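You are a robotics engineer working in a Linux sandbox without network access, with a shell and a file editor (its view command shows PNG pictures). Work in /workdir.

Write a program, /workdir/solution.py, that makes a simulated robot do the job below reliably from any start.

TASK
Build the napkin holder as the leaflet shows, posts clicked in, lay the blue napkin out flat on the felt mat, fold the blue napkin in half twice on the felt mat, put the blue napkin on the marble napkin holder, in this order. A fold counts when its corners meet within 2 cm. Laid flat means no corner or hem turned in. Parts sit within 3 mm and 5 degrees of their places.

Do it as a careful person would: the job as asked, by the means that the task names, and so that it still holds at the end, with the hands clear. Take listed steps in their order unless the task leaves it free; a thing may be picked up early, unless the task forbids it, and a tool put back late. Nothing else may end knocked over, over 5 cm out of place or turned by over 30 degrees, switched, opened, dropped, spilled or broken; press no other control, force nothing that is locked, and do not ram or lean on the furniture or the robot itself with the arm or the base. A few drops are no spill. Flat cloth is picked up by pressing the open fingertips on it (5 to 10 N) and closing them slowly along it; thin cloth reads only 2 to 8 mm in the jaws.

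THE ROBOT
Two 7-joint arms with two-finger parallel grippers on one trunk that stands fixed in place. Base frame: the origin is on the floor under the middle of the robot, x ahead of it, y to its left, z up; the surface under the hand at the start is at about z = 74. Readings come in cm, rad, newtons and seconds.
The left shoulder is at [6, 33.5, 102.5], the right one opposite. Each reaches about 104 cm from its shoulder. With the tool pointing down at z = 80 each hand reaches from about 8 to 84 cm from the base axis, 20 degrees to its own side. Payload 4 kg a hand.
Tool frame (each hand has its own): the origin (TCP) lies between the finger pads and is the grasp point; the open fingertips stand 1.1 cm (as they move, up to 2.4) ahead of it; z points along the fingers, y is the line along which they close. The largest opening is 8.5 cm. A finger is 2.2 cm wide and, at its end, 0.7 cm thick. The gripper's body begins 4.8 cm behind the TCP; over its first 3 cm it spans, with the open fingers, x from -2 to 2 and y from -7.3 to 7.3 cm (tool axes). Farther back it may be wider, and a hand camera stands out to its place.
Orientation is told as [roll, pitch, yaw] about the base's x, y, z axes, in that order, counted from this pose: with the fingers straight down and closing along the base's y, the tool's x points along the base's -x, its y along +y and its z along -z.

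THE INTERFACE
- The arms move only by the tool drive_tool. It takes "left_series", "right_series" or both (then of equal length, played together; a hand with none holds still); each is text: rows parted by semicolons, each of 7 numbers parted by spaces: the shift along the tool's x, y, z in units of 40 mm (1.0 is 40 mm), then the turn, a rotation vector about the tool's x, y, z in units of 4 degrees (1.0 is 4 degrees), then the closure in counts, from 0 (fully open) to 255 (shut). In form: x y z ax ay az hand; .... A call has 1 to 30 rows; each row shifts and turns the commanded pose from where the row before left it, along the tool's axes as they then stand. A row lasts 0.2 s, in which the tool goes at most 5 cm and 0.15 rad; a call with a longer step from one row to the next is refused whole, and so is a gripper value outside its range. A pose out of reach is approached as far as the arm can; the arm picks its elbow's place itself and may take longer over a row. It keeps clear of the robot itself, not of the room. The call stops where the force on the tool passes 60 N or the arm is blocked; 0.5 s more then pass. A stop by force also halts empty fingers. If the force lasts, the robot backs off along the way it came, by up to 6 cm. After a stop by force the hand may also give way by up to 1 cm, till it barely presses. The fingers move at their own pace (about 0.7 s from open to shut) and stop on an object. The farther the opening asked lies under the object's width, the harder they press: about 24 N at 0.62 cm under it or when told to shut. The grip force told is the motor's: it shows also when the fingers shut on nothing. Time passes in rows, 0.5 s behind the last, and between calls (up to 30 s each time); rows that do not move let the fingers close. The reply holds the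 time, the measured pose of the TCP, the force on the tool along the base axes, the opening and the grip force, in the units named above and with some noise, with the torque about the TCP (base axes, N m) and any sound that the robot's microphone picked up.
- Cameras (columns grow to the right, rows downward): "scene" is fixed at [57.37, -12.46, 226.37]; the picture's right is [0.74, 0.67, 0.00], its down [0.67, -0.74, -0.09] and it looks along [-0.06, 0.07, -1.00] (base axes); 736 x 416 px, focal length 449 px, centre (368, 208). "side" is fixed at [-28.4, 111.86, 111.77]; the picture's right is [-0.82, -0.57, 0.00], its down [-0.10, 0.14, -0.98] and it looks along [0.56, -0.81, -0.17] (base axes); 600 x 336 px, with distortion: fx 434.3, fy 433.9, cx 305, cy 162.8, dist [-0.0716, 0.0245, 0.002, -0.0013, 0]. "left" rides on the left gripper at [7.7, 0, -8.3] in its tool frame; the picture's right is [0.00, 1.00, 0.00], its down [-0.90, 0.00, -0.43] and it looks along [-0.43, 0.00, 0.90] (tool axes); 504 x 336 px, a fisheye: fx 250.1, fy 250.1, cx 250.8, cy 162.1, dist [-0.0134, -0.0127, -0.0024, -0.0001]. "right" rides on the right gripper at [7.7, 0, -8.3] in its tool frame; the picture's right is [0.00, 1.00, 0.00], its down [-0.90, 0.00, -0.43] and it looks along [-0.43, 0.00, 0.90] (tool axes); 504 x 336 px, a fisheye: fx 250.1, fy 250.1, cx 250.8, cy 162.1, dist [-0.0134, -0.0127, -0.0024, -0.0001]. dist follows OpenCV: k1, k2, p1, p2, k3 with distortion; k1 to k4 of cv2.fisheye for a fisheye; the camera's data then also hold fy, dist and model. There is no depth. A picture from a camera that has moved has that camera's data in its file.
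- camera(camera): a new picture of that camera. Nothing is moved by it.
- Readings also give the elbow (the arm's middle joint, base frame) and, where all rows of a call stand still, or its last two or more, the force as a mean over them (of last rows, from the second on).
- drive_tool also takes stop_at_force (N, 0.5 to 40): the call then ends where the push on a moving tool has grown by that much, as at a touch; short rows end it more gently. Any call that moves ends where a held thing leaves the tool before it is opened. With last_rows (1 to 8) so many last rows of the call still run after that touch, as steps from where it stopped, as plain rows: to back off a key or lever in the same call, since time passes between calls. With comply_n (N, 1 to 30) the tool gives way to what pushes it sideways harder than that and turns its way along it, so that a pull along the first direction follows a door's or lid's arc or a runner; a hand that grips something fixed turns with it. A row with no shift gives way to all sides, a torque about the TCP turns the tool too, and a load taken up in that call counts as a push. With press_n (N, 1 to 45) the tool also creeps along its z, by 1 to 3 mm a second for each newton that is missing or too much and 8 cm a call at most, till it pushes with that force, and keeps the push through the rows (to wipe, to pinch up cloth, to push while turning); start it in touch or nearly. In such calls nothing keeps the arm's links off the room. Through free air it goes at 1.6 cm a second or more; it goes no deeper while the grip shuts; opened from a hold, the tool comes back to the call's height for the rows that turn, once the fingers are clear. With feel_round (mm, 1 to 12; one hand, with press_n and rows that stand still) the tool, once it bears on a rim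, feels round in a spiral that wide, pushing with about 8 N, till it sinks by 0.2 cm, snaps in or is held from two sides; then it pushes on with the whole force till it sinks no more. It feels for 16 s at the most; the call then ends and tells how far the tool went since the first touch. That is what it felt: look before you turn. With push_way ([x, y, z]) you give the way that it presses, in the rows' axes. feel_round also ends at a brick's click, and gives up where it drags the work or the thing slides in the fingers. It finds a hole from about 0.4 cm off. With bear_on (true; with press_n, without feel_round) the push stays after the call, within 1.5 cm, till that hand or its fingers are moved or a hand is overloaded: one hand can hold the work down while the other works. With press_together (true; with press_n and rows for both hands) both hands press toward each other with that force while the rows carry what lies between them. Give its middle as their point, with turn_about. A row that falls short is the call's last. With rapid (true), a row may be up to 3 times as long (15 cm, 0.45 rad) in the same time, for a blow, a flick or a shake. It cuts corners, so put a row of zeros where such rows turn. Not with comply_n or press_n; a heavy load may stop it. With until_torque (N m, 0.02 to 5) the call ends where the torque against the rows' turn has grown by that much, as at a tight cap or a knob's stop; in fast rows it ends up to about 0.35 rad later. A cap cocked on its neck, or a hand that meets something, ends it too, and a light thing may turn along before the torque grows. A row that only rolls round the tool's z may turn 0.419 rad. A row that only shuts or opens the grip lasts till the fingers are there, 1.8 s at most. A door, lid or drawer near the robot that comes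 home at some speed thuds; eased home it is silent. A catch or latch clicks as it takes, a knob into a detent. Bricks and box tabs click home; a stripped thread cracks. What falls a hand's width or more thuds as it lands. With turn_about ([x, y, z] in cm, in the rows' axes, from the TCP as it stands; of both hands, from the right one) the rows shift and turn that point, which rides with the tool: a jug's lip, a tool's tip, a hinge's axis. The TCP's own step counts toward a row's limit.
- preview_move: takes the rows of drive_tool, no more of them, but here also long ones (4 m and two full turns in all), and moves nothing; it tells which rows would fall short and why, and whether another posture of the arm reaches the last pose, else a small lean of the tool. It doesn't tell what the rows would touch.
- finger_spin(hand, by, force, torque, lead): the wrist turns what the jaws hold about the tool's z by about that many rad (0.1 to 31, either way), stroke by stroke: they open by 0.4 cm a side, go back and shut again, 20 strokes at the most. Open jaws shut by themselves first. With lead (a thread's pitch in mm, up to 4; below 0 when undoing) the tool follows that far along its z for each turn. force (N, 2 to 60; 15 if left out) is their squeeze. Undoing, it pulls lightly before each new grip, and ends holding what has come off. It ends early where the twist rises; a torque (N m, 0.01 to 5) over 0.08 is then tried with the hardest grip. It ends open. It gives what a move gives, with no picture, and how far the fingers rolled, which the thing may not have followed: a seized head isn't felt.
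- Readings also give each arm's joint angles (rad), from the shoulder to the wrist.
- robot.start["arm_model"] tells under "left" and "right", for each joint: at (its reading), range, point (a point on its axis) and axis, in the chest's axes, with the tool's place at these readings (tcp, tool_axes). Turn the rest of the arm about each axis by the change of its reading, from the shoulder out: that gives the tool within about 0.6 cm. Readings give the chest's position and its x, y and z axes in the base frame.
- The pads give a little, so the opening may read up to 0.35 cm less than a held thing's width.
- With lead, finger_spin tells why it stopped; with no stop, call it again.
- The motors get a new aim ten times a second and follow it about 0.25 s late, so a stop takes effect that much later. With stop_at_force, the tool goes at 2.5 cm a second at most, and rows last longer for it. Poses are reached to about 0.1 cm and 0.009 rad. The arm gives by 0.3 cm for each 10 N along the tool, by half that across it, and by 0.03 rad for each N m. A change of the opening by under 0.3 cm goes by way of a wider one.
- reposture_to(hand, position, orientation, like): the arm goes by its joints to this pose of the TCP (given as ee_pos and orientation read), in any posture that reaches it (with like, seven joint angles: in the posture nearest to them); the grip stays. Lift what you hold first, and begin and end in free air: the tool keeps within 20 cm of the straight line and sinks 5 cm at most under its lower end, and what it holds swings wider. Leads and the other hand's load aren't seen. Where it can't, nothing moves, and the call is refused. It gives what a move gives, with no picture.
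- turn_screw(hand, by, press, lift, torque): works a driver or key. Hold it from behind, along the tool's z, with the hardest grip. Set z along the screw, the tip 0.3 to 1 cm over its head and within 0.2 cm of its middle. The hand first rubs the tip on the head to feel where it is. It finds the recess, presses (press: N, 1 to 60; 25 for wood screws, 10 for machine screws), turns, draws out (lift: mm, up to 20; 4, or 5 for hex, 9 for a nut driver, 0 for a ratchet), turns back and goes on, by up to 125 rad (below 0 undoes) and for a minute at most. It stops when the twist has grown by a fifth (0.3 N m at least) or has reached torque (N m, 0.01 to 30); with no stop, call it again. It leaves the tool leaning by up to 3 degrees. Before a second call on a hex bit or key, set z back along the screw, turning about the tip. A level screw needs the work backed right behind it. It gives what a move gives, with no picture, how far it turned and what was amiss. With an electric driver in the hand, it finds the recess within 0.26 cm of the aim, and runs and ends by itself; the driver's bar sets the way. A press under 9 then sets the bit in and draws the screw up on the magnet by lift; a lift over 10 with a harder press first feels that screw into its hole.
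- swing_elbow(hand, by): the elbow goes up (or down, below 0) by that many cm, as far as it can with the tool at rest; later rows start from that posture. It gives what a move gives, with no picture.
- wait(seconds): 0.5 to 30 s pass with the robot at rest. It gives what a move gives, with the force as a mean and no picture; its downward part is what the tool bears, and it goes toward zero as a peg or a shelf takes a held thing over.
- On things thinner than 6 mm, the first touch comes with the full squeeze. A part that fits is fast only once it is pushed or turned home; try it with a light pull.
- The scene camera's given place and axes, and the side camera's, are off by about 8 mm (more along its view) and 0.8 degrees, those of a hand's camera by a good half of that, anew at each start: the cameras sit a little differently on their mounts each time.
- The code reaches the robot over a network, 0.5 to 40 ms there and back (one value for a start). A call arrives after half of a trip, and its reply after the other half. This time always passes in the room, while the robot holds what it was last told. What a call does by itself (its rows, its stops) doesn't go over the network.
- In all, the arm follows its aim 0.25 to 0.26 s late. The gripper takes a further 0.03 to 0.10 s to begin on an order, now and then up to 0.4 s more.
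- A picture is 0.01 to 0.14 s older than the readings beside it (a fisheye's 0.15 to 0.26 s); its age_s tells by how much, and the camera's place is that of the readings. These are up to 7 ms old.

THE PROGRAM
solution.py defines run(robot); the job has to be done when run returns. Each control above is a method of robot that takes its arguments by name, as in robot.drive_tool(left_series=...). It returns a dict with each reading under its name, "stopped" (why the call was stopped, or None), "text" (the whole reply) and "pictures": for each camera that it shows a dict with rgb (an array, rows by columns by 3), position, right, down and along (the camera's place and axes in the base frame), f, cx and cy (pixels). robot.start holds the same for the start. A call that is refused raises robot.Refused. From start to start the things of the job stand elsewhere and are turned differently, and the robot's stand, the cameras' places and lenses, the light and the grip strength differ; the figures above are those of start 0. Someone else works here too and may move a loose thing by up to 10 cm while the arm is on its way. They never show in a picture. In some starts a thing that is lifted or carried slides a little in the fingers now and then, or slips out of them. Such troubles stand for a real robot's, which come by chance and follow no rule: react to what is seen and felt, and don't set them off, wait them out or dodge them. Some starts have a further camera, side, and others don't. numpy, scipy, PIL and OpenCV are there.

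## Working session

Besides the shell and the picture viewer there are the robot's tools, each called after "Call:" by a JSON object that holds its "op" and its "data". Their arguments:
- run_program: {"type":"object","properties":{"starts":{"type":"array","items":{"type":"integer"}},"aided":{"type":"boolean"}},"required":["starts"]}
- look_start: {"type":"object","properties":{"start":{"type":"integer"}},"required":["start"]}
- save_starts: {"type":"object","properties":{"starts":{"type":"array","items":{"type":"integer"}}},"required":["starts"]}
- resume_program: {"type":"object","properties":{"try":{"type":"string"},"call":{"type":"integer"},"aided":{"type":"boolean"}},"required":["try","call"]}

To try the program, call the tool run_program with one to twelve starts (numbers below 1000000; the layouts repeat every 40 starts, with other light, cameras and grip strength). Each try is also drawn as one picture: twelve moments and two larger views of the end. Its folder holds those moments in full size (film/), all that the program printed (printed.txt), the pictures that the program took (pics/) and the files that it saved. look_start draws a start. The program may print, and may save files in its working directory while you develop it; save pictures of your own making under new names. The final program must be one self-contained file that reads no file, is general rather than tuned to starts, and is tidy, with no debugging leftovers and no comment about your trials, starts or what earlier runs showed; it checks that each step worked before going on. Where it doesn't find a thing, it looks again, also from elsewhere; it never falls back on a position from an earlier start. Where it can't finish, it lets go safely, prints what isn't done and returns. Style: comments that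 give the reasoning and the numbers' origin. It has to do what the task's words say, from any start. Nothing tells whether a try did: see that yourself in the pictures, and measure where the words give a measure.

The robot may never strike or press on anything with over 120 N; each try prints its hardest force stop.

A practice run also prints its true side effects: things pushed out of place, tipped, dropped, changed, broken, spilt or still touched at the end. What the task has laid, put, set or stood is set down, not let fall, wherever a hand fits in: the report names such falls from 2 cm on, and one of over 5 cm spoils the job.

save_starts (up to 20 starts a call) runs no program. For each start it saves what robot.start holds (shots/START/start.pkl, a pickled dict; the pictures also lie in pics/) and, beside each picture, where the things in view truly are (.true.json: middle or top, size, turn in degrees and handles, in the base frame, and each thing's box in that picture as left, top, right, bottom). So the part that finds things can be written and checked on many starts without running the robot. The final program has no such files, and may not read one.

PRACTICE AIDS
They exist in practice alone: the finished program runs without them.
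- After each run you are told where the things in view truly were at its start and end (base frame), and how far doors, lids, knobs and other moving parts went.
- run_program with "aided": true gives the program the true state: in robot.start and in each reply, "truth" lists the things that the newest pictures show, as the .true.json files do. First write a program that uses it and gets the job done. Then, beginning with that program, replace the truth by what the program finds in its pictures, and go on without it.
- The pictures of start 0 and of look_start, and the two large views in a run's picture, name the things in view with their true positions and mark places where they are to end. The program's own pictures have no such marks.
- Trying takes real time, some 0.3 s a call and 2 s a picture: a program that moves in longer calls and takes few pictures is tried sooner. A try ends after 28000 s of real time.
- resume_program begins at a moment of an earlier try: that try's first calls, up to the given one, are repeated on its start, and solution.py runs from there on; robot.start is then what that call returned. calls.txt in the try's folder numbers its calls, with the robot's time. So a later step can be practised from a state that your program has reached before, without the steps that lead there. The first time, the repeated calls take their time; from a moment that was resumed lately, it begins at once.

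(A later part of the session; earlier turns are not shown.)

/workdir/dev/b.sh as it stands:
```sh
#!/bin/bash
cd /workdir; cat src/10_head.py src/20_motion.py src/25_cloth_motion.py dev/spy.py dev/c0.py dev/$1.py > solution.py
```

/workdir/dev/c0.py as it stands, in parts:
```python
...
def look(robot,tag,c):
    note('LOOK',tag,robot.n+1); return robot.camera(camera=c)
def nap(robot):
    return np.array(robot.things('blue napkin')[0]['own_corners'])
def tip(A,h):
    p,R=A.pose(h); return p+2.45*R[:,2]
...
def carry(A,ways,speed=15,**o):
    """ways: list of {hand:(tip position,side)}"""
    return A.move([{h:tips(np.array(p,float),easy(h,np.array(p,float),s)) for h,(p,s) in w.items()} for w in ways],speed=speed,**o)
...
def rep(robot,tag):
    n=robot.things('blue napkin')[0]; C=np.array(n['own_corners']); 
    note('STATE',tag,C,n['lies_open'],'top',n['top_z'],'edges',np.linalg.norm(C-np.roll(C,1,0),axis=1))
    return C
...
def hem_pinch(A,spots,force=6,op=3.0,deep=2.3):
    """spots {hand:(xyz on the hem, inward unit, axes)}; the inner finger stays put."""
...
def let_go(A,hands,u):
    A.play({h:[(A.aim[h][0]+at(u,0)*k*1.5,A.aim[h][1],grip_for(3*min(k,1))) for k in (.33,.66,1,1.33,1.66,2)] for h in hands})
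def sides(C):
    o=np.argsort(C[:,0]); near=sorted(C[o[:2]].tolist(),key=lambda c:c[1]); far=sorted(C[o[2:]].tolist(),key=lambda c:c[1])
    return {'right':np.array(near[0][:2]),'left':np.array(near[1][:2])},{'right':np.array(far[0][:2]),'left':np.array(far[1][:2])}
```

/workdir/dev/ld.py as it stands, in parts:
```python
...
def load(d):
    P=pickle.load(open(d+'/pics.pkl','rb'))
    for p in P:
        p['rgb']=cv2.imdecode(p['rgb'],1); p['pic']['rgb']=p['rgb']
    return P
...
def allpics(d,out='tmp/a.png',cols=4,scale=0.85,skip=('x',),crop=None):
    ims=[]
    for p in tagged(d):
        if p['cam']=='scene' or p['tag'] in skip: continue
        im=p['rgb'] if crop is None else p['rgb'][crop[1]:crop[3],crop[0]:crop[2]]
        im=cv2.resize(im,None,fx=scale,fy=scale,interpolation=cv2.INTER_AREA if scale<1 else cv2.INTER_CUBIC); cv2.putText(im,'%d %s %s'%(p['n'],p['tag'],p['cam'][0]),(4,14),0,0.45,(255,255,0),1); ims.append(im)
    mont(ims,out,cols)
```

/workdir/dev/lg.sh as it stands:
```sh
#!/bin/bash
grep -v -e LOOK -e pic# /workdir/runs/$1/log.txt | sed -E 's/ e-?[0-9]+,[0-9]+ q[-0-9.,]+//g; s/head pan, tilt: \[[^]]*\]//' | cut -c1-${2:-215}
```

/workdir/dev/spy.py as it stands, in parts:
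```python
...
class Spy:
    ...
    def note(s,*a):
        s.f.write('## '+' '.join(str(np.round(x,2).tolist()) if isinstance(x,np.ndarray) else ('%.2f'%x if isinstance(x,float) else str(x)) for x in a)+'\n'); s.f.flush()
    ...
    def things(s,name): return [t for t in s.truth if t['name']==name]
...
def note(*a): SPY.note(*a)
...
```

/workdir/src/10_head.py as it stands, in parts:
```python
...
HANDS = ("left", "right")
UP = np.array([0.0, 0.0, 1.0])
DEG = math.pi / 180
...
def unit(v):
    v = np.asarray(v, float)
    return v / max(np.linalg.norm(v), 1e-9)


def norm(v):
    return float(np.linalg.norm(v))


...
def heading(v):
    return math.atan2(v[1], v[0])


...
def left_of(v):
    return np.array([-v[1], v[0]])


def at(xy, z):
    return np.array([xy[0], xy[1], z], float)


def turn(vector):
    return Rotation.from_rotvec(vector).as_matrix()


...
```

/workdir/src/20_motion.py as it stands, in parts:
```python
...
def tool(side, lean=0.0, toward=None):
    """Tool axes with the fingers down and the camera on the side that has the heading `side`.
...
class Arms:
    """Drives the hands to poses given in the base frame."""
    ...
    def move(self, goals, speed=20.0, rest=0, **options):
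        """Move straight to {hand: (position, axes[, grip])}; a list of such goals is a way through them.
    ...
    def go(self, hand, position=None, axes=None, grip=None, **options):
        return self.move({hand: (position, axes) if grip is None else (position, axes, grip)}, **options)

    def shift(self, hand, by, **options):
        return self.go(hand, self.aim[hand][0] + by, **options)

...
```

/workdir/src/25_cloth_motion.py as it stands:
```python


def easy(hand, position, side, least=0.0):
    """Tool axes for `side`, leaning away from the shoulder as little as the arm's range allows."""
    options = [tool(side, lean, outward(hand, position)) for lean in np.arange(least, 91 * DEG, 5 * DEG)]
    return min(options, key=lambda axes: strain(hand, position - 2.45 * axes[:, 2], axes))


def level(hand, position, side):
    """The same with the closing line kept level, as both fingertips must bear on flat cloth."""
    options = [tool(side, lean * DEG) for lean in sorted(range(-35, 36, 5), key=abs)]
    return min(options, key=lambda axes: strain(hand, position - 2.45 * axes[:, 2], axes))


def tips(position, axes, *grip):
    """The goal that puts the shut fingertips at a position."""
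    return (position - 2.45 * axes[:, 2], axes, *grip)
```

View /workdir/tmp/a.png

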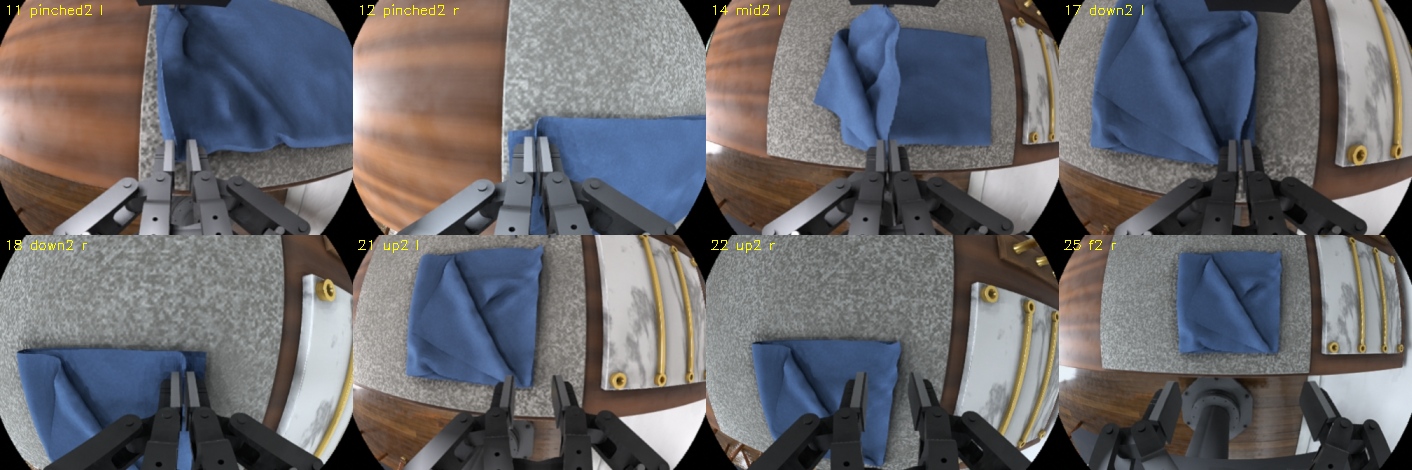

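```bash
cd /workdir && cat > dev/c8.py <<'E'
ALPHA=5
def main(robot):
    A=Arms(robot); L,R='left','right'; D=DEG
    look(robot,'x','scene'); mx,my,_=robot.things('felt mat')[0]['top']
    C=rep(robot,'begin')
    o=np.argsort(C[:,1]); rt=C[o[:2],:2].mean(0); lf=C[o[2:],:2].mean(0)
    u=unit(rt-lf); w=left_of(u); sd=heading(w)
    P={R:lf-w*2.0,L:lf-w*16.2}; Q={R:rt-w*2.0-u*1.9,L:rt-w*16.2-u*1.9}
    ax={R:tool(sd,15*D),L:tool(sd,28*D)}
    rl={h:turn(-at(left_of(u),0)*ALPHA*D)@ax[h] for h in HANDS}
    A.go(L,*tips(at(P[L],95),rl[L]))
    A.go(R,*tips(at(P[R]+(0,-20),90),rl[R]))
    A.move({h:tips(at(P[h],88),rl[h]) for h in HANDS})
    hem_pinch(A,{h:(at(P[h],74.6),u,rl[h]) for h in HANDS},op=3.6,deep=2.6)
    for h in HANDS: look(robot,'pinched2',h)
    rep(robot,'pinched2')
    P={h:tip(A,h) for h in HANDS}
    W=[{h:tips(at(P[h][:2]+(Q[h]-P[h][:2])*k,74.7+z),ax[h]) for h in HANDS} for k,z in ((.04,3),(.25,8),(.5,10),(.75,5),(.92,1.7),(1,.85))]
    A.move(W[:2],speed=10)
    for h in HANDS: look(robot,'mid2',h)
    rep(robot,'mid')
    A.move(W[2:],speed=10)
    for h in HANDS: look(robot,'down2',h)
    rep(robot,'down2')
    let_go(A,HANDS,u)
    A.move({h:(A.aim[h][0]+UP*6-at(u,0)*2,None) for h in HANDS},rest=2)
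    for h in HANDS: look(robot,'up2',h)
    A.go(L,[40,35,100],tool(0))
    A.go(R,[mx-18,my-8,94],tool(0,20*D),0,rest=2); look(robot,'f2',R)
    C=rep(robot,'f2'); note('F2 AT',robot.n)
E
dev/b.sh c8
cat > dev/v.sh <<'E'
#!/bin/bash
# v.sh [cols] [scale]: log + sheet of the newest run
cd /workdir; d=$(ls runs | tail -1); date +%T; dev/lg.sh $d 200 | grep -E "${3:-.}"
python -c "
import sys; sys.path.insert(0,'dev')
from ld import *
allpics('runs/$d',cols=${1:-4},scale=${2:-0.7})"
E
chmod +x dev/v.sh
```

```text
(no output)
```

Call:
{"op": "resume_program", "data": {"try": "015_start1", "call": 213, "aided": true}}

```text
start 1: the program ran to its end; ended at 335 s after 25 calls; force stops 0; side effects: none; picture: runs/017_start1/film.png
truly, at the start (base frame, cm): brass rail middle [63.0, -22.7, 75.0], turned -171.0 degrees; brass rail middle [56.7, -2.1, 75.0], turned -150.0 degrees; brass post middle [78.1, -34.2, 78.3], turned 89.0 degrees; brass post middle [78.0, -39.7, 78.3], turned 89.0 degrees; brass post middle [77.9, -45.2, 78.3], turned 89.0 degrees; brass post middle [77.9, -50.7, 78.3], turned 89.0 degrees; blue napkin middle [71.1, 32.0, 75.9], its own corners [[64.8, 30.7, 74.3], [72.5, 20.6, 74.2], [68.6, 38.1, 77.1], [67.8, 43.5, 74.1]], 19% lying open; felt mat top [62.8, -3.0, 74.5], turned -90.0 degrees; marble napkin holder top [58.5, -40.0, 75.5], turned -90.0 degrees; napkin holder middle [58.5, -40.0, 75.4], turned -90.0 degrees; post block middle [78.0, -42.4, 74.8], turned -1.0 degrees; napkin holder leaflet middle [92.9, -33.1, 87.3], turned -93.0 degrees
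truly, at the end (base frame, cm): brass rail middle [58.4, -44.1, 76.1], turned 180.0 degrees; brass rail middle [58.4, -35.9, 76.1], turned -180.0 degrees; brass post middle [78.1, -34.2, 78.3], turned 89.0 degrees; brass post middle [78.0, -39.7, 78.3], turned 89.0 degrees; brass post middle [77.9, -45.2, 78.3], turned 89.0 degrees; brass post middle [77.9, -50.7, 78.3], turned 89.0 degrees; blue napkin middle [56.2, -5.7, 75.1], its own corners [[64.1, -18.3, 75.9], [64.0, -17.5, 74.7], [64.2, -17.5, 74.6], [62.7, 12.6, 74.7]], 32% lying open; felt mat top [62.8, -3.0, 74.5], turned -90.0 degrees; marble napkin holder top [58.5, -40.0, 75.5], turned -90.0 degrees; napkin holder middle [58.5, -40.0, 75.4], turned -90.0 degrees
```

```bash
cd /workdir && dev/v.sh 3 0.8 'STATE|press|stop'
```

```text
22:26:00
## STATE begin [[62.2, 18.1, 75.9], [63.4, -17.5, 75.4], [63.9, -18.1, 74.7], [61.0, 18.0, 74.6]] 0.49 top 76.20 edges [1.77, 35.62, 1.05, 36.22]
7 313.9 (16) drive {'stop_at_force': 3} | L [44.39, 16.34, 77.21] [5.6, 27.9, -174.2] F[0.1, 0.4, 1.4] o3.64/1 stopped in row 3 (left hand): FORCE
8 315.3 (22) drive {'stop_at_force': 3} | R [58.87, 17.4, 76.91] [5.1, 14.8, -175.4] F[-0.5, 0.1, 0.8] o3.60/0 stopped in row 4 (right hand): FORCE
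9 317.8 (33) drive {'press_n': 6} | L [44.58, 14.83, 77.2] [5.8, 28.2, -174.0] F[0.1, 1.8, 2.9] o0.01/24 | R [58.86, 17.79, 77.08] [3.2, 15.7, -175.5] F[2.6, 24.5, 3.9] o1.59/22 
## STATE pinched2 [[61.8, 19.2, 75.2], [63.9, -16.6, 75.4], [64.2, -17.5, 74.7], [60.6, 18.8, 74.6]] 0.48 top 76.20 edges [1.4, 35.86, 1.18, 36.48]
## STATE mid [[62.6, 7.9, 82.3], [63.9, -16.7, 75.4], [64.2, -17.5, 74.7], [61.6, 15.8, 74.7]] 0.44 top 83.40 edges [11.01, 25.58, 1.1, 33.4]
## STATE down2 [[64.1, -15.9, 75.7], [63.9, -17.5, 75.2], [64.2, -17.5, 74.7], [62.7, 12.6, 74.8]] 0.32 top 78.70 edges [28.55, 1.69, 0.58, 30.14]
## STATE f2 [[64.1, -18.3, 75.9], [64.0, -17.5, 74.7], [64.2, -17.5, 74.6], [62.7, 12.6, 74.7]] 0.32 top 78.70 edges [30.95, 1.45, 0.22, 30.14]
```

View /workdir/tmp/a.png

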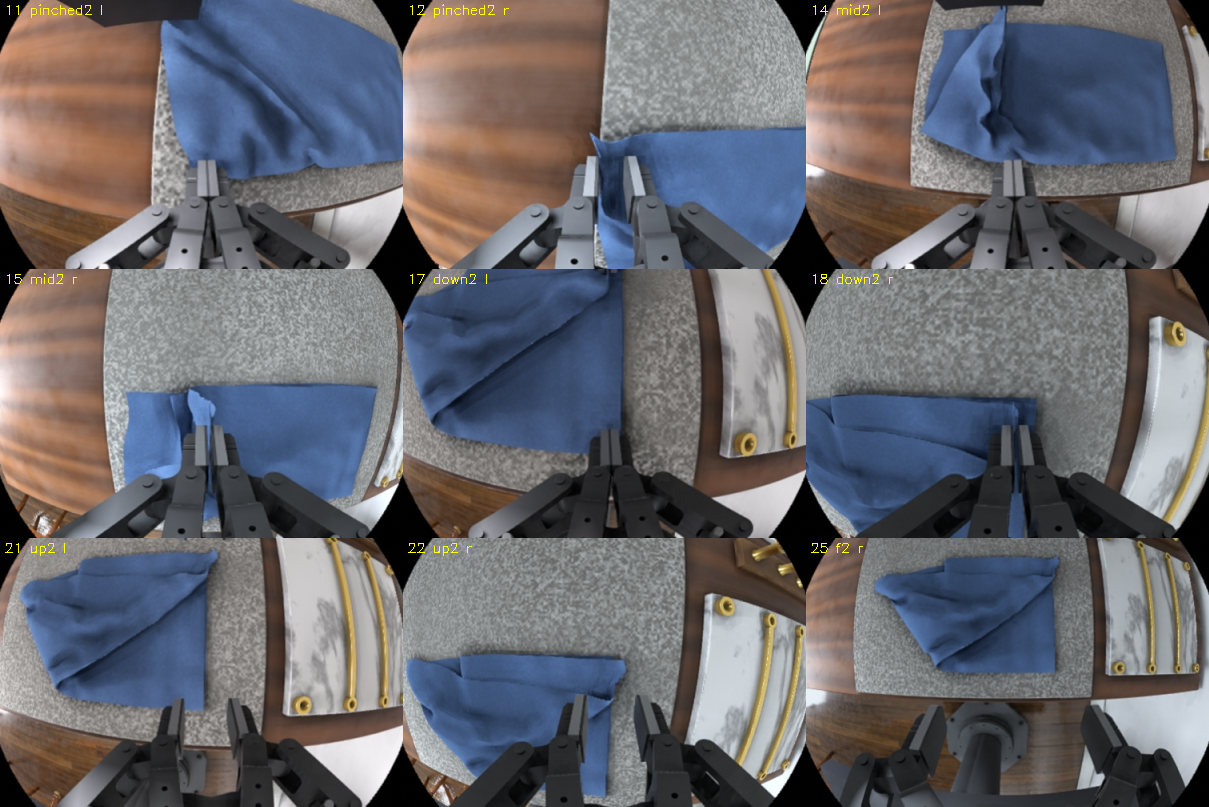

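```bash
cd /workdir && python - <<'E'
import json,glob
for n in range(26):
    T=json.load(open(glob.glob('shots/%d/pics/*scene*.true.json'%n)[0]))
    T=T if isinstance(T,list) else T.get('things',T)
    m=[t for t in T if t['name']=='felt mat']
    print(n,m[0]['top'][:2] if m else None,end=' | ')
E
cat > dev/c9.py <<'E'
def main(robot):
    A=Arms(robot); L,R='left','right'; D=DEG
    look(robot,'x','scene'); C=rep(robot,'begin')
    A.go(L,[40,35,100],tool(0))
    ax=tool(0)
    A.go(R,*tips(at((46.5,-15.5),80),ax,255)); A.go(R,*tips(at((46.5,-15.5),76.2),ax),speed=10)
    A.shift(R,-UP*2,speed=3,stop_at_force=3)
    A.shift(R,at((0,-3),0),speed=3,press_n=5)
    A.shift(R,UP*12,rest=2); look(robot,'moved',R); rep(robot,'moved')
    A.go(R,[40,-8,96],tool(0,20*D),0,rest=2); look(robot,'f2',R)
E
dev/b.sh c9
```

```text
0 [52.8, 2.0] | 1 [62.8, -3.0] | 2 [62.8, -3.0] | 3 [47.8, 2.0] | 4 [57.8, -8.0] | 5 [57.8, -3.0] | 6 [47.8, -8.0] | 7 [57.8, -13.0] | 8 [52.8, -3.0] | 9 [52.8, -13.0] | 10 [52.8, -3.0] | 11 [47.8, -3.0] | 12 [62.8, -8.0] | 13 [57.8, -13.0] | 14 [52.8, -8.0] | 15 [52.8, -3.0] | 16 [57.8, -3.0] | 17 [62.8, -13.0] | 18 [57.8, -8.0] | 19 [57.8, -8.0] | 20 [62.8, -13.0] | 21 [52.8, -13.0] | 22 [52.8, -3.0] | 23 [52.8, -13.0] | 24 [52.8, -8.0] | 25 [62.8, -13.0] | 
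```

Call:
{"op": "resume_program", "data": {"try": "015_start1", "call": 213, "aided": true}}

```text
start 1: the program ran to its end; ended at 316 s after 10 calls; force stops 0; side effects: none; picture: runs/018_start1/film.png
truly, at the start (base frame, cm): brass rail middle [63.0, -22.7, 75.0], turned -171.0 degrees; brass rail middle [56.7, -2.1, 75.0], turned -150.0 degrees; brass post middle [78.1, -34.2, 78.3], turned 89.0 degrees; brass post middle [78.0, -39.7, 78.3], turned 89.0 degrees; brass post middle [77.9, -45.2, 78.3], turned 89.0 degrees; brass post middle [77.9, -50.7, 78.3], turned 89.0 degrees; blue napkin middle [71.1, 32.0, 75.9], its own corners [[64.8, 30.7, 74.3], [72.5, 20.6, 74.2], [68.6, 38.1, 77.1], [67.8, 43.5, 74.1]], 19% lying open; felt mat top [62.8, -3.0, 74.5], turned -90.0 degrees; marble napkin holder top [58.5, -40.0, 75.5], turned -90.0 degrees; napkin holder middle [58.5, -40.0, 75.4], turned -90.0 degrees; post block middle [78.0, -42.4, 74.8], turned -1.0 degrees; napkin holder leaflet middle [92.9, -33.1, 87.3], turned -93.0 degrees
truly, at the end (base frame, cm): brass rail middle [58.4, -44.1, 76.1], turned 180.0 degrees; brass rail middle [58.4, -35.9, 76.1], turned -180.0 degrees; brass post middle [78.1, -34.2, 78.3], turned 89.0 degrees; brass post middle [78.0, -39.7, 78.3], turned 89.0 degrees; brass post middle [77.9, -45.2, 78.3], turned 89.0 degrees; brass post middle [77.9, -50.7, 78.3], turned 89.0 degrees; blue napkin middle [53.9, -1.6, 74.7], its own corners [[61.3, 16.3, 75.9], [63.6, -19.2, 75.3], [63.9, -18.7, 74.8], [60.0, 17.3, 74.6]], 49% lying open; felt mat top [62.8, -3.0, 74.5], turned -90.0 degrees; marble napkin holder top [58.5, -40.0, 75.5], turned -90.0 degrees; napkin holder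 middle [58.5, -40.0, 75.4], turned -90.0 degrees
```

```bash
cd /workdir && dev/v.sh 2 1.2 'STATE|press|stop'; tail -2 runs/018*/calls.txt
```

```text
22:28:34
## STATE begin [[62.2, 18.1, 75.9], [63.4, -17.5, 75.4], [63.9, -18.1, 74.7], [61.0, 18.0, 74.6]] 0.49 top 76.20 edges [1.77, 35.62, 1.05, 36.22]
5 311.4 (12) drive {'stop_at_force': 3} | R [46.45, -15.43, 77.05] [0.2, -0.1, -179.9] F[-0.3, 0.1, 1.4] o0.02/25 stopped in row 4 (right hand): FORCE
6 313.0 (22) drive {'press_n': 5} | R [46.51, -18.2, 77.05] [-0.2, 0.2, -179.8] F[0.7, 3.0, 6.3] o0.02/24 
## STATE moved [[61.3, 16.3, 75.9], [63.6, -19.2, 75.3], [63.9, -18.7, 74.8], [60.0, 17.3, 74.6]] 0.49 top 76.20 edges [2.09, 35.58, 0.77, 36.21]
222 316.3 s drive_tool
223 316.3 s camera
```

View /workdir/tmp/a.png

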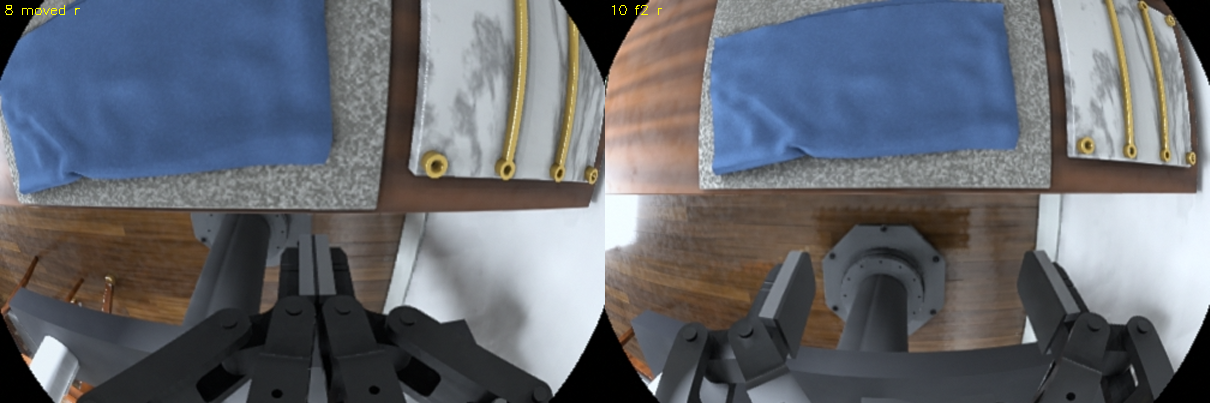

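```bash
cd /workdir && cat > dev/c10.py <<'E'
def main(robot):
    A=Arms(robot); L,R='left','right'; D=DEG
    look(robot,'x','scene'); mx,my,_=robot.things('felt mat')[0]['top']
    sg={L:1,R:-1}; C=rep(robot,'begin'); near,far=sides(C)
    u=unit(far[L]+far[R]-near[L]-near[R]); v=left_of(u); sd={h:heading(v*sg[h]) for h in HANDS}
    P={h:near[h]-v*sg[h]*1.3 for h in HANDS}
    A.move({h:(at(P[h],95),tool(sd[h])) for h in HANDS})
    hem_pinch(A,{h:(at(P[h],74.5),u,tool(sd[h])) for h in HANDS})
    for h in HANDS: look(robot,'pinched',h)
    rep(robot,'pinched')
    d=norm(tip(A,L)-tip(A,R)); sd={h:90*D*sg[h] for h in HANDS}
    def two(x,z): return {h:(at((x,my+sg[h]*d/2),74.5+z),sd[h]) for h in HANDS}
    A.move({h:(A.aim[h][0]+UP*5,None) for h in HANDS},speed=8)
    carry(A,[two(mx-20,14),two(mx-20,24)],speed=10,rest=2)
    for h in HANDS: look(robot,'high',h)
    rep(robot,'high')
    carry(A,[two(mx-20,16)],speed=10,rest=2)
    for h in HANDS: look(robot,'low',h)
    C=rep(robot,'low'); near,far=sides(C)
    u=left_of(unit(far[R]-far[L])); v=left_of(u)
    Q={h:far[h]-u*2.0-v*sg[h]*1.5 for h in HANDS}
    carry(A,[{h:(at(Q[h]-u*b,74.5+z),sd[h]) for h in HANDS} for b,z in ((14,10),(8,5),(2.7,1.5),(0,.55))],speed=10)
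    rep(robot,'down')
    let_go(A,HANDS,u)
    A.move({h:(A.aim[h][0]+UP*6-at(u,0)*2,None) for h in HANDS},rest=2)
    for h in HANDS: look(robot,'up',h)
    A.move({R:([40,-30,100],tool(0)),L:([mx-20,my,97],tool(0,20*D),0)},rest=2); look(robot,'f1',L)
    C=rep(robot,'f1'); note('F1 AT',robot.n)
E
dev/b.sh c10
```

```text
(no output)
```

Call:
{"op": "resume_program", "data": {"try": "010_start1", "call": 162, "aided": true}}

```text
start 1: the program ran to its end; ended at 267 s after 24 calls; force stops 0; side effects: none; picture: runs/019_start1/film.png
truly, at the start (base frame, cm): brass rail middle [63.0, -22.7, 75.0], turned -171.0 degrees; brass rail middle [56.7, -2.1, 75.0], turned -150.0 degrees; brass post middle [78.1, -34.2, 78.3], turned 89.0 degrees; brass post middle [78.0, -39.7, 78.3], turned 89.0 degrees; brass post middle [77.9, -45.2, 78.3], turned 89.0 degrees; brass post middle [77.9, -50.7, 78.3], turned 89.0 degrees; blue napkin middle [71.1, 32.0, 75.9], its own corners [[64.8, 30.7, 74.3], [72.5, 20.6, 74.2], [68.6, 38.1, 77.1], [67.8, 43.5, 74.1]], 19% lying open; felt mat top [62.8, -3.0, 74.5], turned -90.0 degrees; marble napkin holder top [58.5, -40.0, 75.5], turned -90.0 degrees; napkin holder middle [58.5, -40.0, 75.4], turned -90.0 degrees; post block middle [78.0, -42.4, 74.8], turned -1.0 degrees; napkin holder leaflet middle [92.9, -33.1, 87.3], turned -93.0 degrees
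truly, at the end (base frame, cm): brass rail middle [58.4, -44.1, 76.1], turned 180.0 degrees; brass rail middle [58.4, -35.9, 76.1], turned -180.0 degrees; brass post middle [78.1, -34.2, 78.3], turned 89.0 degrees; brass post middle [78.0, -39.7, 78.3], turned 89.0 degrees; brass post middle [77.9, -45.2, 78.3], turned 89.0 degrees; brass post middle [77.9, -50.7, 78.3], turned 89.0 degrees; blue napkin middle [52.8, 0.7, 74.9], its own corners [[58.7, 19.0, 76.4], [62.2, -15.7, 75.2], [62.4, -17.3, 74.8], [58.6, 18.9, 74.5]], 46% lying open; felt mat top [62.8, -3.0, 74.5], turned -90.0 degrees; marble napkin holder top [58.5, -40.0, 75.5], turned -90.0 degrees; napkin holder middle [58.5, -40.0, 75.4], turned -90.0 degrees
```

```bash
cd /workdir && dev/v.sh 3 0.8 'STATE|press|stop|short|AT'; tail -2 runs/019*/calls.txt
```

```text
22:32:33
## STATE begin [[42.8, 13.6, 74.6], [43.8, -20.9, 75.3], [78.7, -18.9, 75.0], [76.6, 17.6, 74.7]] 0.92 top 76.80 edges [34.04, 34.52, 34.96, 36.56]
5 246.3 (11) drive {'stop_at_force': 3} | L [44.03, 12.51, 76.98] [0.3, -0.3, -85.4] F[0.5, 0.4, 1.1] o3.00/0 stopped in row 4 (left hand): FORCE
6 247.8 (15) drive {'stop_at_force': 3} | R [44.74, -19.49, 76.99] [-0.3, -0.1, 94.9] F[-0.6, 0.0, 0.9] o2.95/0 stopped in row 4 (right hand): FORCE
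7 250.3 (24) drive {'press_n': 6} | L [45.35, 12.55, 77.02] [0.2, -0.5, -85.5] F[-1.8, 0.1, 6.6] o0.22/11 | R [45.91, -19.29, 77.03] [-0.2, -0.2, 95.0] F[-3.1, -0.8, 7.1] o0.46/4 
## STATE pinched [[45.2, 14.2, 74.8], [46.1, -20.2, 76.0], [78.7, -18.9, 75.0], [76.6, 17.6, 74.7]] 0.91 top 77.00 edges [31.58, 34.43, 32.64, 36.56]
## STATE high [[42.8, 14.6, 98.6], [42.9, -19.9, 99.7], [62.3, -17.4, 75.1], [58.4, 18.8, 74.7]] 0.53 top 99.70 edges [28.85, 34.52, 31.43, 36.41]
## STATE low [[42.6, 14.6, 90.5], [42.8, -19.7, 91.7], [62.4, -17.3, 75.1], [58.4, 18.8, 74.7]] 0.54 top 91.70 edges [22.74, 34.32, 25.8, 36.32]
## STATE down [[56.5, 18.6, 75.1], [60.3, -16.7, 76.3], [62.3, -17.3, 75.1], [58.6, 18.9, 74.6]] 0.46 top 77.90 edges [2.18, 35.52, 2.41, 36.39]
## STATE f1 [[58.7, 19.0, 76.4], [62.2, -15.7, 75.2], [62.4, -17.3, 74.8], [58.6, 18.9, 74.5]] 0.46 top 77.90 edges [1.91, 34.9, 1.66, 36.4]
## F1 AT 24
185 267.4 s drive_tool
186 267.5 s camera
```

View /workdir/tmp/a.png

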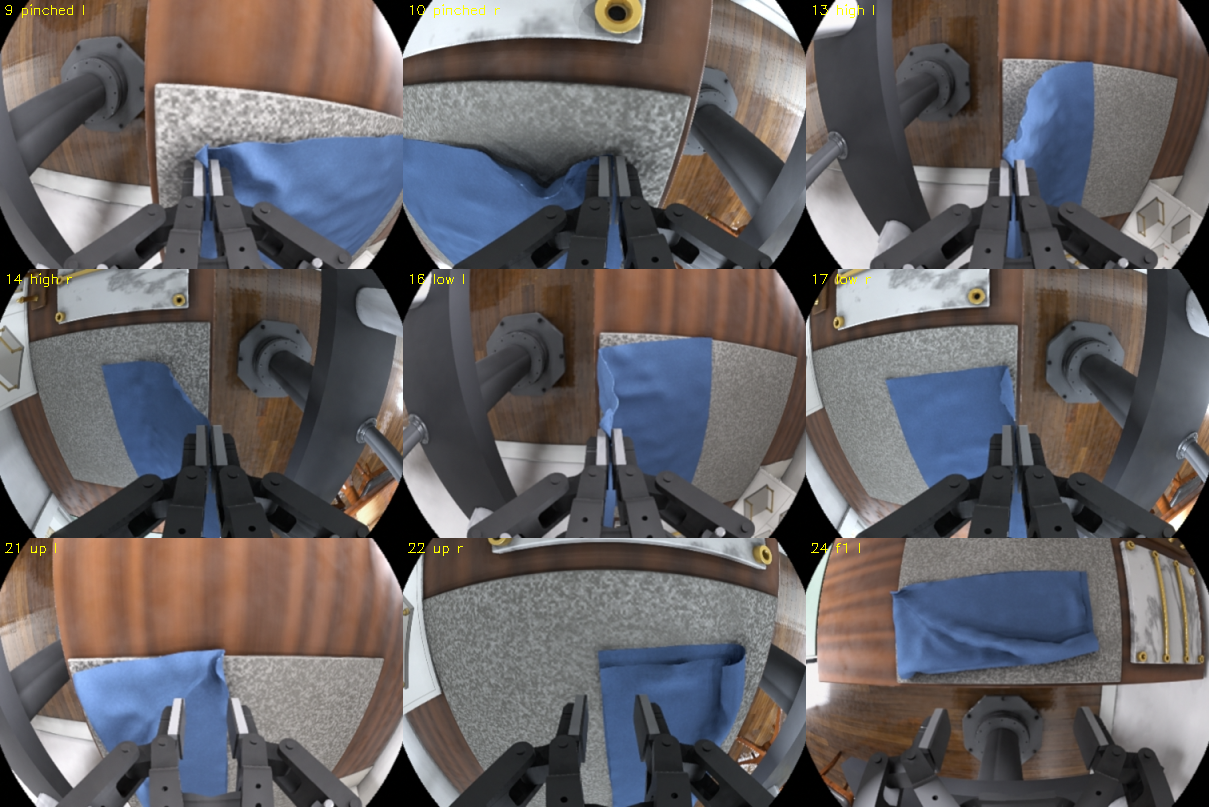

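```bash
cd /workdir && cat >> dev/c0.py <<'E'
def slide(A,moves,force=3,speed=4):
    """moves {hand:(from xy,by xy,axes)}"""
    A.move({h:tips(at(p,80),ax,255) for h,(p,b,ax) in moves.items()})
    A.move({h:tips(at(p,75.9),ax) for h,(p,b,ax) in moves.items()},speed=10)
    for h in moves: A.shift(h,-UP*2,speed=3,stop_at_force=2)
    A.move({h:(A.aim[h][0]+at(b,0),None) for h,(p,b,ax) in moves.items()},speed=speed,press_n=force)
    A.move({h:(A.aim[h][0]+UP*6,None) for h in moves})
def set_corners(robot,A,mx,my,which,E=36.7):
    sg={'left':1,'right':-1}; k=1 if which=='far' else -1
    C=nap(robot); near,far=sides(C); P=far if k>0 else near
    moves={}
    for h in HANDS:
        out=np.array([k,sg[h]]); p=P[h]-out*2.0
        moves[h]=(p,np.array([mx,my])+out*E/2-P[h],easy(h,at(p+(3,0),78),sg[h]*60*DEG))
    slide(A,moves)
    for h in HANDS: look(robot,'set_'+which,h)
    rep(robot,'set '+which)
E
cat > dev/c10.py <<'E'
def main(robot):
    A=Arms(robot); L,R='left','right'; D=DEG
    look(robot,'x','scene'); mx,my,_=robot.things('felt mat')[0]['top']
    sg={L:1,R:-1}; C=rep(robot,'begin')
    for w in ('far','near','far'): set_corners(robot,A,mx,my,w)
    A.move({R:([40,-30,100],tool(0)),L:([mx-18,my,102],tool(0,20*D),0)},rest=2); look(robot,'flat',L); note('FLAT AT',robot.n)
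    C=rep(robot,'flat'); near,far=sides(C)
    u=unit(far[L]+far[R]-near[L]-near[R]); v=left_of(u); sd={h:heading(v*sg[h]) for h in HANDS}
    P={h:near[h]-v*sg[h]*1.3 for h in HANDS}
    A.move({h:(at(P[h],95),tool(sd[h])) for h in HANDS})
    hem_pinch(A,{h:(at(P[h],74.5),u,tool(sd[h])) for h in HANDS})
    for h in HANDS: look(robot,'pinched',h)
    rep(robot,'pinched')
    d=norm(tip(A,L)-tip(A,R)); sd={h:90*D*sg[h] for h in HANDS}
    def two(x,z): return {h:(at((x,my+sg[h]*d/2),74.5+z),sd[h]) for h in HANDS}
    xo=mx-1
    carry(A,[two(mx-19,4),two(xo-26,17)],speed=10,rest=2)
    for h in HANDS: look(robot,'high',h)
    C=rep(robot,'high'); near,far=sides(C)
    u=left_of(unit(far[R]-far[L])); v=left_of(u)
    Q={h:far[h]-u*2.0-v*sg[h]*1.3 for h in HANDS}
    carry(A,[{h:(at(Q[h]-u*b,74.5+z),sd[h]) for h in HANDS} for b,z in ((22,12),(16,10),(8,5),(2.7,1.5),(0,.55))],speed=10)
    rep(robot,'down')
    let_go(A,HANDS,u)
    A.move({h:(A.aim[h][0]+UP*6-at(u,0)*2,None) for h in HANDS},rest=2)
    for h in HANDS: look(robot,'up',h)
    A.move({R:([40,-30,100],tool(0)),L:([mx-20,my,97],tool(0,20*D),0)},rest=2); look(robot,'f1',L)
    C=rep(robot,'f1'); note('F1 AT',robot.n)
E
dev/b.sh c10
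```

```text
(no output)
```

Call:
{"op": "resume_program", "data": {"try": "010_start1", "call": 162, "aided": true}}

```text
start 1: the program ran to its end; ended at 298 s after 46 calls; force stops 0; side effects: none; picture: runs/020_start1/film.png
truly, at the start (base frame, cm): brass rail middle [63.0, -22.7, 75.0], turned -171.0 degrees; brass rail middle [56.7, -2.1, 75.0], turned -150.0 degrees; brass post middle [78.1, -34.2, 78.3], turned 89.0 degrees; brass post middle [78.0, -39.7, 78.3], turned 89.0 degrees; brass post middle [77.9, -45.2, 78.3], turned 89.0 degrees; brass post middle [77.9, -50.7, 78.3], turned 89.0 degrees; blue napkin middle [71.1, 32.0, 75.9], its own corners [[64.8, 30.7, 74.3], [72.5, 20.6, 74.2], [68.6, 38.1, 77.1], [67.8, 43.5, 74.1]], 19% lying open; felt mat top [62.8, -3.0, 74.5], turned -90.0 degrees; marble napkin holder top [58.5, -40.0, 75.5], turned -90.0 degrees; napkin holder middle [58.5, -40.0, 75.4], turned -90.0 degrees; post block middle [78.0, -42.4, 74.8], turned -1.0 degrees; napkin holder leaflet middle [92.9, -33.1, 87.3], turned -93.0 degrees
truly, at the end (base frame, cm): brass rail middle [58.4, -44.1, 76.1], turned 180.0 degrees; brass rail middle [58.4, -35.9, 76.1], turned -180.0 degrees; brass post middle [78.1, -34.2, 78.3], turned 89.0 degrees; brass post middle [78.0, -39.7, 78.3], turned 89.0 degrees; brass post middle [77.9, -45.2, 78.3], turned 89.0 degrees; brass post middle [77.9, -50.7, 78.3], turned 89.0 degrees; blue napkin middle [53.6, -2.4, 74.7], its own corners [[61.1, 15.6, 74.7], [61.8, -20.8, 74.8], [62.4, -20.9, 74.7], [62.4, 15.6, 74.6]], 50% lying open; felt mat top [62.8, -3.0, 74.5], turned -90.0 degrees; marble napkin holder top [58.5, -40.0, 75.5], turned -90.0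 degrees; napkin holder middle [58.5, -40.0, 75.4], turned -90.0 degrees
```

```bash
cd /workdir && dev/v.sh 4 0.7 'STATE|press|short|AT'; tail -2 runs/020*/calls.txt
```

```text
22:36:07
## STATE begin [[42.8, 13.6, 74.6], [43.8, -20.9, 75.3], [78.7, -18.9, 75.0], [76.6, 17.6, 74.7]] 0.92 top 76.80 edges [34.04, 34.52, 34.96, 36.56]
6 249.9 (21) drive {'press_n': 3} | L [78.88, 13.61, 77.05] [9.7, 2.4, -119.9] F[-1.3, 0.8, 0.8] o0.00/18 | R [78.71, -19.6, 77.09] [-14.4, 4.5, 119.3] F[-1.4, 1.1, 2.3] o0.00/24 
## STATE set far [[44.6, 14.3, 74.8], [44.9, -20.8, 75.3], [80.8, -21.3, 75.3], [80.8, 15.3, 74.7]] 0.96 top 76.10 edges [36.21, 35.1, 35.9, 36.6]
14 259.1 (40) drive {'press_n': 3} | L [46.54, 13.27, 77.02] [0.2, -0.2, -120.0] F[0.9, -2.4, 2.9] o0.00/18 | R [46.55, -19.29, 77.02] [-0.4, 0.2, 119.8] F[1.0, 0.6, 2.4] o0.00/24 
## STATE set near [[44.7, 15.2, 74.8], [44.3, -20.8, 75.0], [80.6, -21.3, 75.2], [80.8, 15.3, 74.7]] 0.97 top 76.00 edges [36.1, 36.0, 36.3, 36.6]
22 268.4 (57) drive {'press_n': 3} | L [78.49, 13.48, 77.07] [19.5, 5.2, -119.3] F[0.0, -0.3, 1.2] o0.00/18 | R [78.58, -19.57, 77.07] [-13.9, 4.9, 119.4] F[-0.4, 0.1, 0.5] o0.00/24 
## STATE set far [[44.7, 15.2, 74.8], [44.4, -20.8, 75.0], [80.7, -21.2, 75.2], [80.8, 15.3, 74.7]] 0.97 top 76.00 edges [36.1, 36.0, 36.3, 36.5]
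## FLAT AT 27
## STATE flat [[44.7, 15.2, 74.8], [44.4, -20.8, 75.0], [80.7, -21.2, 75.2], [80.8, 15.3, 74.7]] 0.97 top 76.00 edges [36.1, 36.0, 36.3, 36.5]
33 283.2 (82) drive {'press_n': 6} | L [46.7, 13.8, 77.05] [-0.2, -0.1, -90.1] F[-3.2, 0.3, 8.3] o0.13/5 | R [46.22, -19.49, 77.04] [0.1, 0.2, 89.7] F[-3.2, 0.0, 7.1] o0.29/8 
## STATE pinched [[46.9, 14.5, 74.6], [46.3, -20.6, 76.1], [80.7, -21.3, 75.2], [80.8, 15.3, 74.7]] 0.95 top 76.10 edges [33.91, 35.14, 34.42, 36.6]
## STATE high [[36.4, 14.5, 91.1], [35.8, -20.8, 92.7], [62.3, -20.9, 75.2], [62.3, 15.6, 74.7]] 0.74 top 92.70 edges [30.68, 35.34, 31.76, 36.5]
## STATE down [[60.6, 15.1, 74.8], [60.3, -20.6, 76.2], [62.4, -20.9, 74.9], [62.4, 15.6, 74.7]] 0.50 top 76.20 edges [1.87, 35.73, 2.49, 36.5]
## STATE f1 [[61.1, 15.6, 74.7], [61.8, -20.8, 74.8], [62.4, -20.9, 74.7], [62.4, 15.6, 74.6]] 0.50 top 76.00 edges [1.3, 36.41, 0.62, 36.5]
## F1 AT 46
207 298.2 s drive_tool
208 298.2 s camera
```

View /workdir/tmp/a.png

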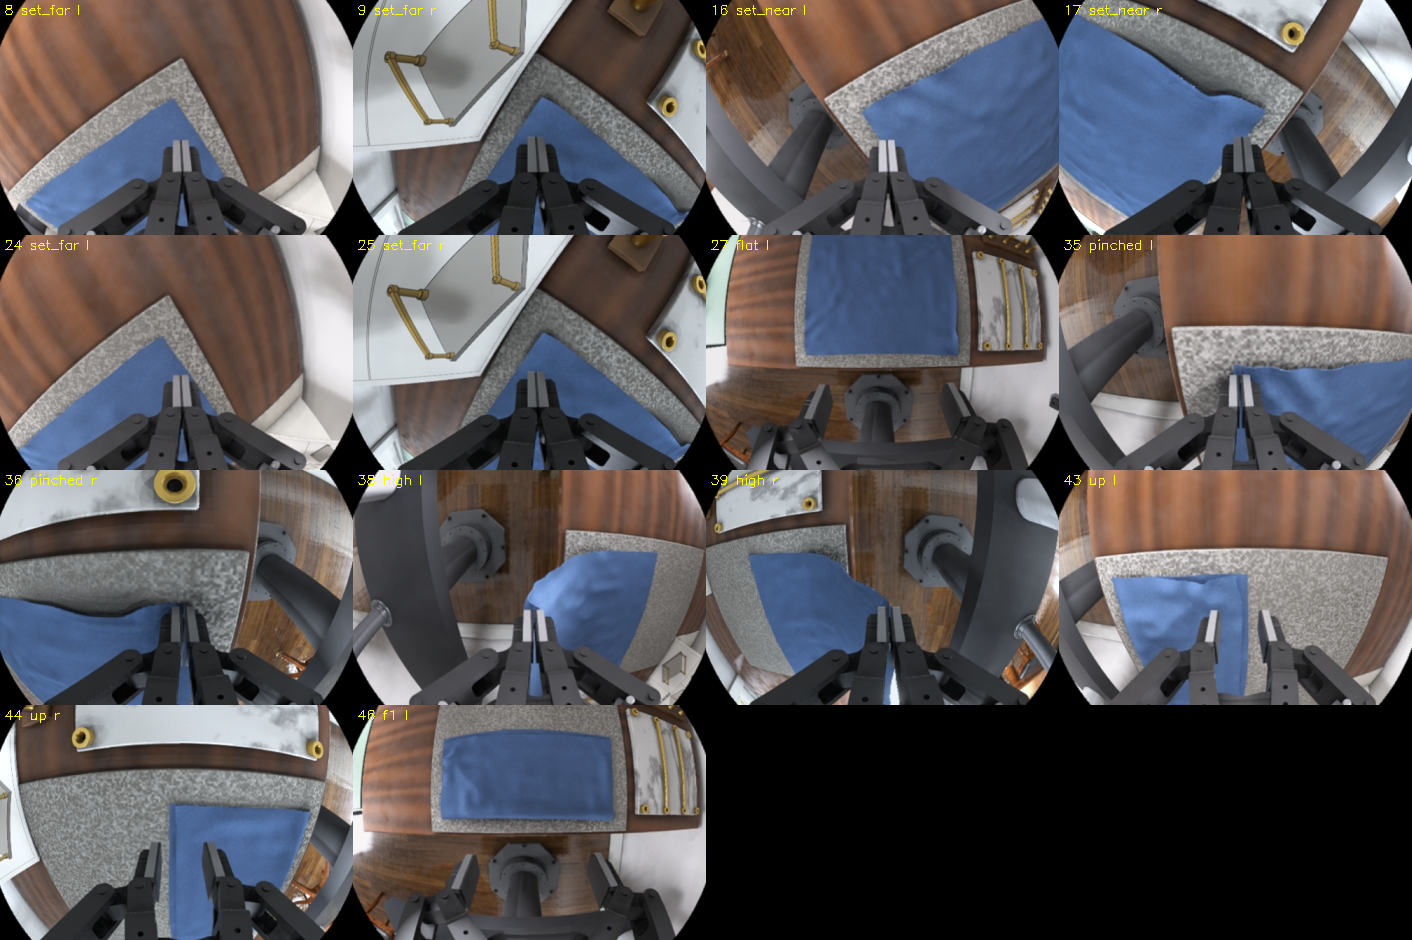

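```bash
cd /workdir && cat > dev/c11.py <<'E'
def main(robot):
    A=Arms(robot); L,R='left','right'; D=DEG
    look(robot,'x','scene'); mx,my,_=robot.things('felt mat')[0]['top']
    C=rep(robot,'begin')
    o=np.argsort(C[:,1]); a=C[o[:2],:2].mean(0); b=C[o[2:],:2].mean(0)
    u=unit(b-a); w=-left_of(u); sd=heading(w)
    P={R:a-w*1.7,L:a-w*16.0}; Q={R:b-w*1.7-u*1.9,L:b-w*16.0-u*1.9}
    ax={R:tool(sd,0*D),L:tool(sd,28*D)}
    rl={R:turn(-at(left_of(u),0)*5*D)@ax[R],L:ax[L]}
    A.go(R,*tips(at(P[R]+(0,-10),95),rl[R]))
    A.go(L,*tips(at(P[L]+(0,10),90),rl[L]))
    A.move({h:tips(at(P[h],88),rl[h]) for h in HANDS})
    hem_pinch(A,{h:(at(P[h],74.6 if h==R else 75.1),u,rl[h]) for h in HANDS},op=3.4,deep=2.5)
    for h in HANDS: look(robot,'pinched2',h)
    rep(robot,'pinched2')
    P={h:tip(A,h) for h in HANDS}
    W=[{h:tips(at(P[h][:2]+(Q[h]-P[h][:2])*k,P[h][2]-0.3+z),ax[h]) for h in HANDS} for k,z in ((.04,3),(.25,8),(.5,10),(.75,5),(.92,1.7),(1,.85))]
    A.move(W[:2],speed=10)
    for h in HANDS: look(robot,'mid2',h)
    rep(robot,'mid')
    A.move(W[2:],speed=10)
    for h in HANDS: look(robot,'down2',h)
    rep(robot,'down2')
    let_go(A,HANDS,u)
    A.move({h:(A.aim[h][0]+UP*6-at(u,0)*2,None) for h in HANDS},rest=2)
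    for h in HANDS: look(robot,'up2',h)
    A.go(L,[35,40,100],tool(0))
    A.go(R,[mx-18,my+2,94],tool(0,20*D),0,rest=2); look(robot,'f2',R)
    C=rep(robot,'f2'); note('F2 AT',robot.n)
E
dev/b.sh c11
```

```text
(no output)
```

Call:
{"op": "resume_program", "data": {"try": "020_start1", "call": 208, "aided": true}}

```text
start 1: the program ran to its end; ended at 326 s after 25 calls; force stops 0; side effects: none; picture: runs/021_start1/film.png
truly, at the start (base frame, cm): brass rail middle [63.0, -22.7, 75.0], turned -171.0 degrees; brass rail middle [56.7, -2.1, 75.0], turned -150.0 degrees; brass post middle [78.1, -34.2, 78.3], turned 89.0 degrees; brass post middle [78.0, -39.7, 78.3], turned 89.0 degrees; brass post middle [77.9, -45.2, 78.3], turned 89.0 degrees; brass post middle [77.9, -50.7, 78.3], turned 89.0 degrees; blue napkin middle [71.1, 32.0, 75.9], its own corners [[64.8, 30.7, 74.3], [72.5, 20.6, 74.2], [68.6, 38.1, 77.1], [67.8, 43.5, 74.1]], 19% lying open; felt mat top [62.8, -3.0, 74.5], turned -90.0 degrees; marble napkin holder top [58.5, -40.0, 75.5], turned -90.0 degrees; napkin holder middle [58.5, -40.0, 75.4], turned -90.0 degrees; post block middle [78.0, -42.4, 74.8], turned -1.0 degrees; napkin holder leaflet middle [92.9, -33.1, 87.3], turned -93.0 degrees
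truly, at the end (base frame, cm): brass rail middle [58.4, -44.1, 76.1], turned 180.0 degrees; brass rail middle [58.4, -35.9, 76.1], turned -180.0 degrees; brass post middle [78.1, -34.2, 78.3], turned 89.0 degrees; brass post middle [78.0, -39.7, 78.3], turned 89.0 degrees; brass post middle [77.9, -45.2, 78.3], turned 89.0 degrees; brass post middle [77.9, -50.7, 78.3], turned 89.0 degrees; blue napkin middle [53.4, 6.4, 75.0], its own corners [[61.9, 16.2, 74.6], [61.4, 15.0, 75.3], [54.2, 1.5, 75.5], [62.4, 15.6, 74.6]], 27% lying open; felt mat top [62.8, -3.0, 74.5], turned -90.0 degrees; marble napkin holder top [58.5, -40.0, 75.5], turned -90.0 degrees
```

```bash
cd /workdir && dev/v.sh 3 0.8 'STATE|press|stop|short|AT'; tail -1 runs/021*/calls.txt
```

```text
22:39:26
## STATE begin [[61.1, 15.6, 74.7], [61.8, -20.8, 74.8], [62.4, -20.9, 74.7], [62.4, 15.6, 74.6]] 0.50 top 76.00 edges [1.3, 36.41, 0.62, 36.5]
7 306.1 (6) drive {'stop_at_force': 3} | L [44.81, -20.23, 77.18] [0.0, 28.0, -179.3] F[-0.2, 0.4, 0.7] o3.39/0 stopped in row 4 (left hand): FORCE
8 307.7 (10) drive {'stop_at_force': 3} | R [60.46, -20.33, 76.99] [-5.0, 0.0, -179.3] F[-0.3, 0.5, 0.9] o3.40/0 stopped in row 4 (right hand): FORCE
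9 310.2 (16) drive {'press_n': 6} | L [45.02, -19.04, 77.21] [0.7, 28.4, -179.2] F[0.7, -3.3, 6.4] o0.63/6 | R [60.58, -18.91, 77.06] [-4.8, 0.4, -179.3] F[-0.6, -2.3, 5.2] o0.66/4 
## STATE pinched2 [[61.1, 15.6, 74.7], [61.5, -18.7, 75.7], [62.3, -19.3, 74.5], [62.4, 15.6, 74.6]] 0.49 top 76.00 edges [1.3, 34.32, 1.56, 34.9]
## STATE mid [[61.1, 15.6, 74.7], [61.2, -10.4, 83.2], [57.5, -19.2, 74.9], [62.4, 15.6, 74.6]] 0.43 top 83.20 edges [1.3, 27.35, 12.65, 35.14]
## STATE down2 [[61.9, 16.2, 74.6], [60.8, 13.9, 76.1], [54.3, 1.5, 75.6], [62.4, 15.6, 74.6]] 0.27 top 77.50 edges [0.78, 2.96, 14.01, 16.29]
## STATE f2 [[61.9, 16.2, 74.6], [61.4, 15.0, 75.3], [54.2, 1.5, 75.5], [62.4, 15.6, 74.6]] 0.27 top 77.50 edges [0.78, 1.48, 15.3, 16.34]
## F2 AT 25
233 325.6 s camera
```

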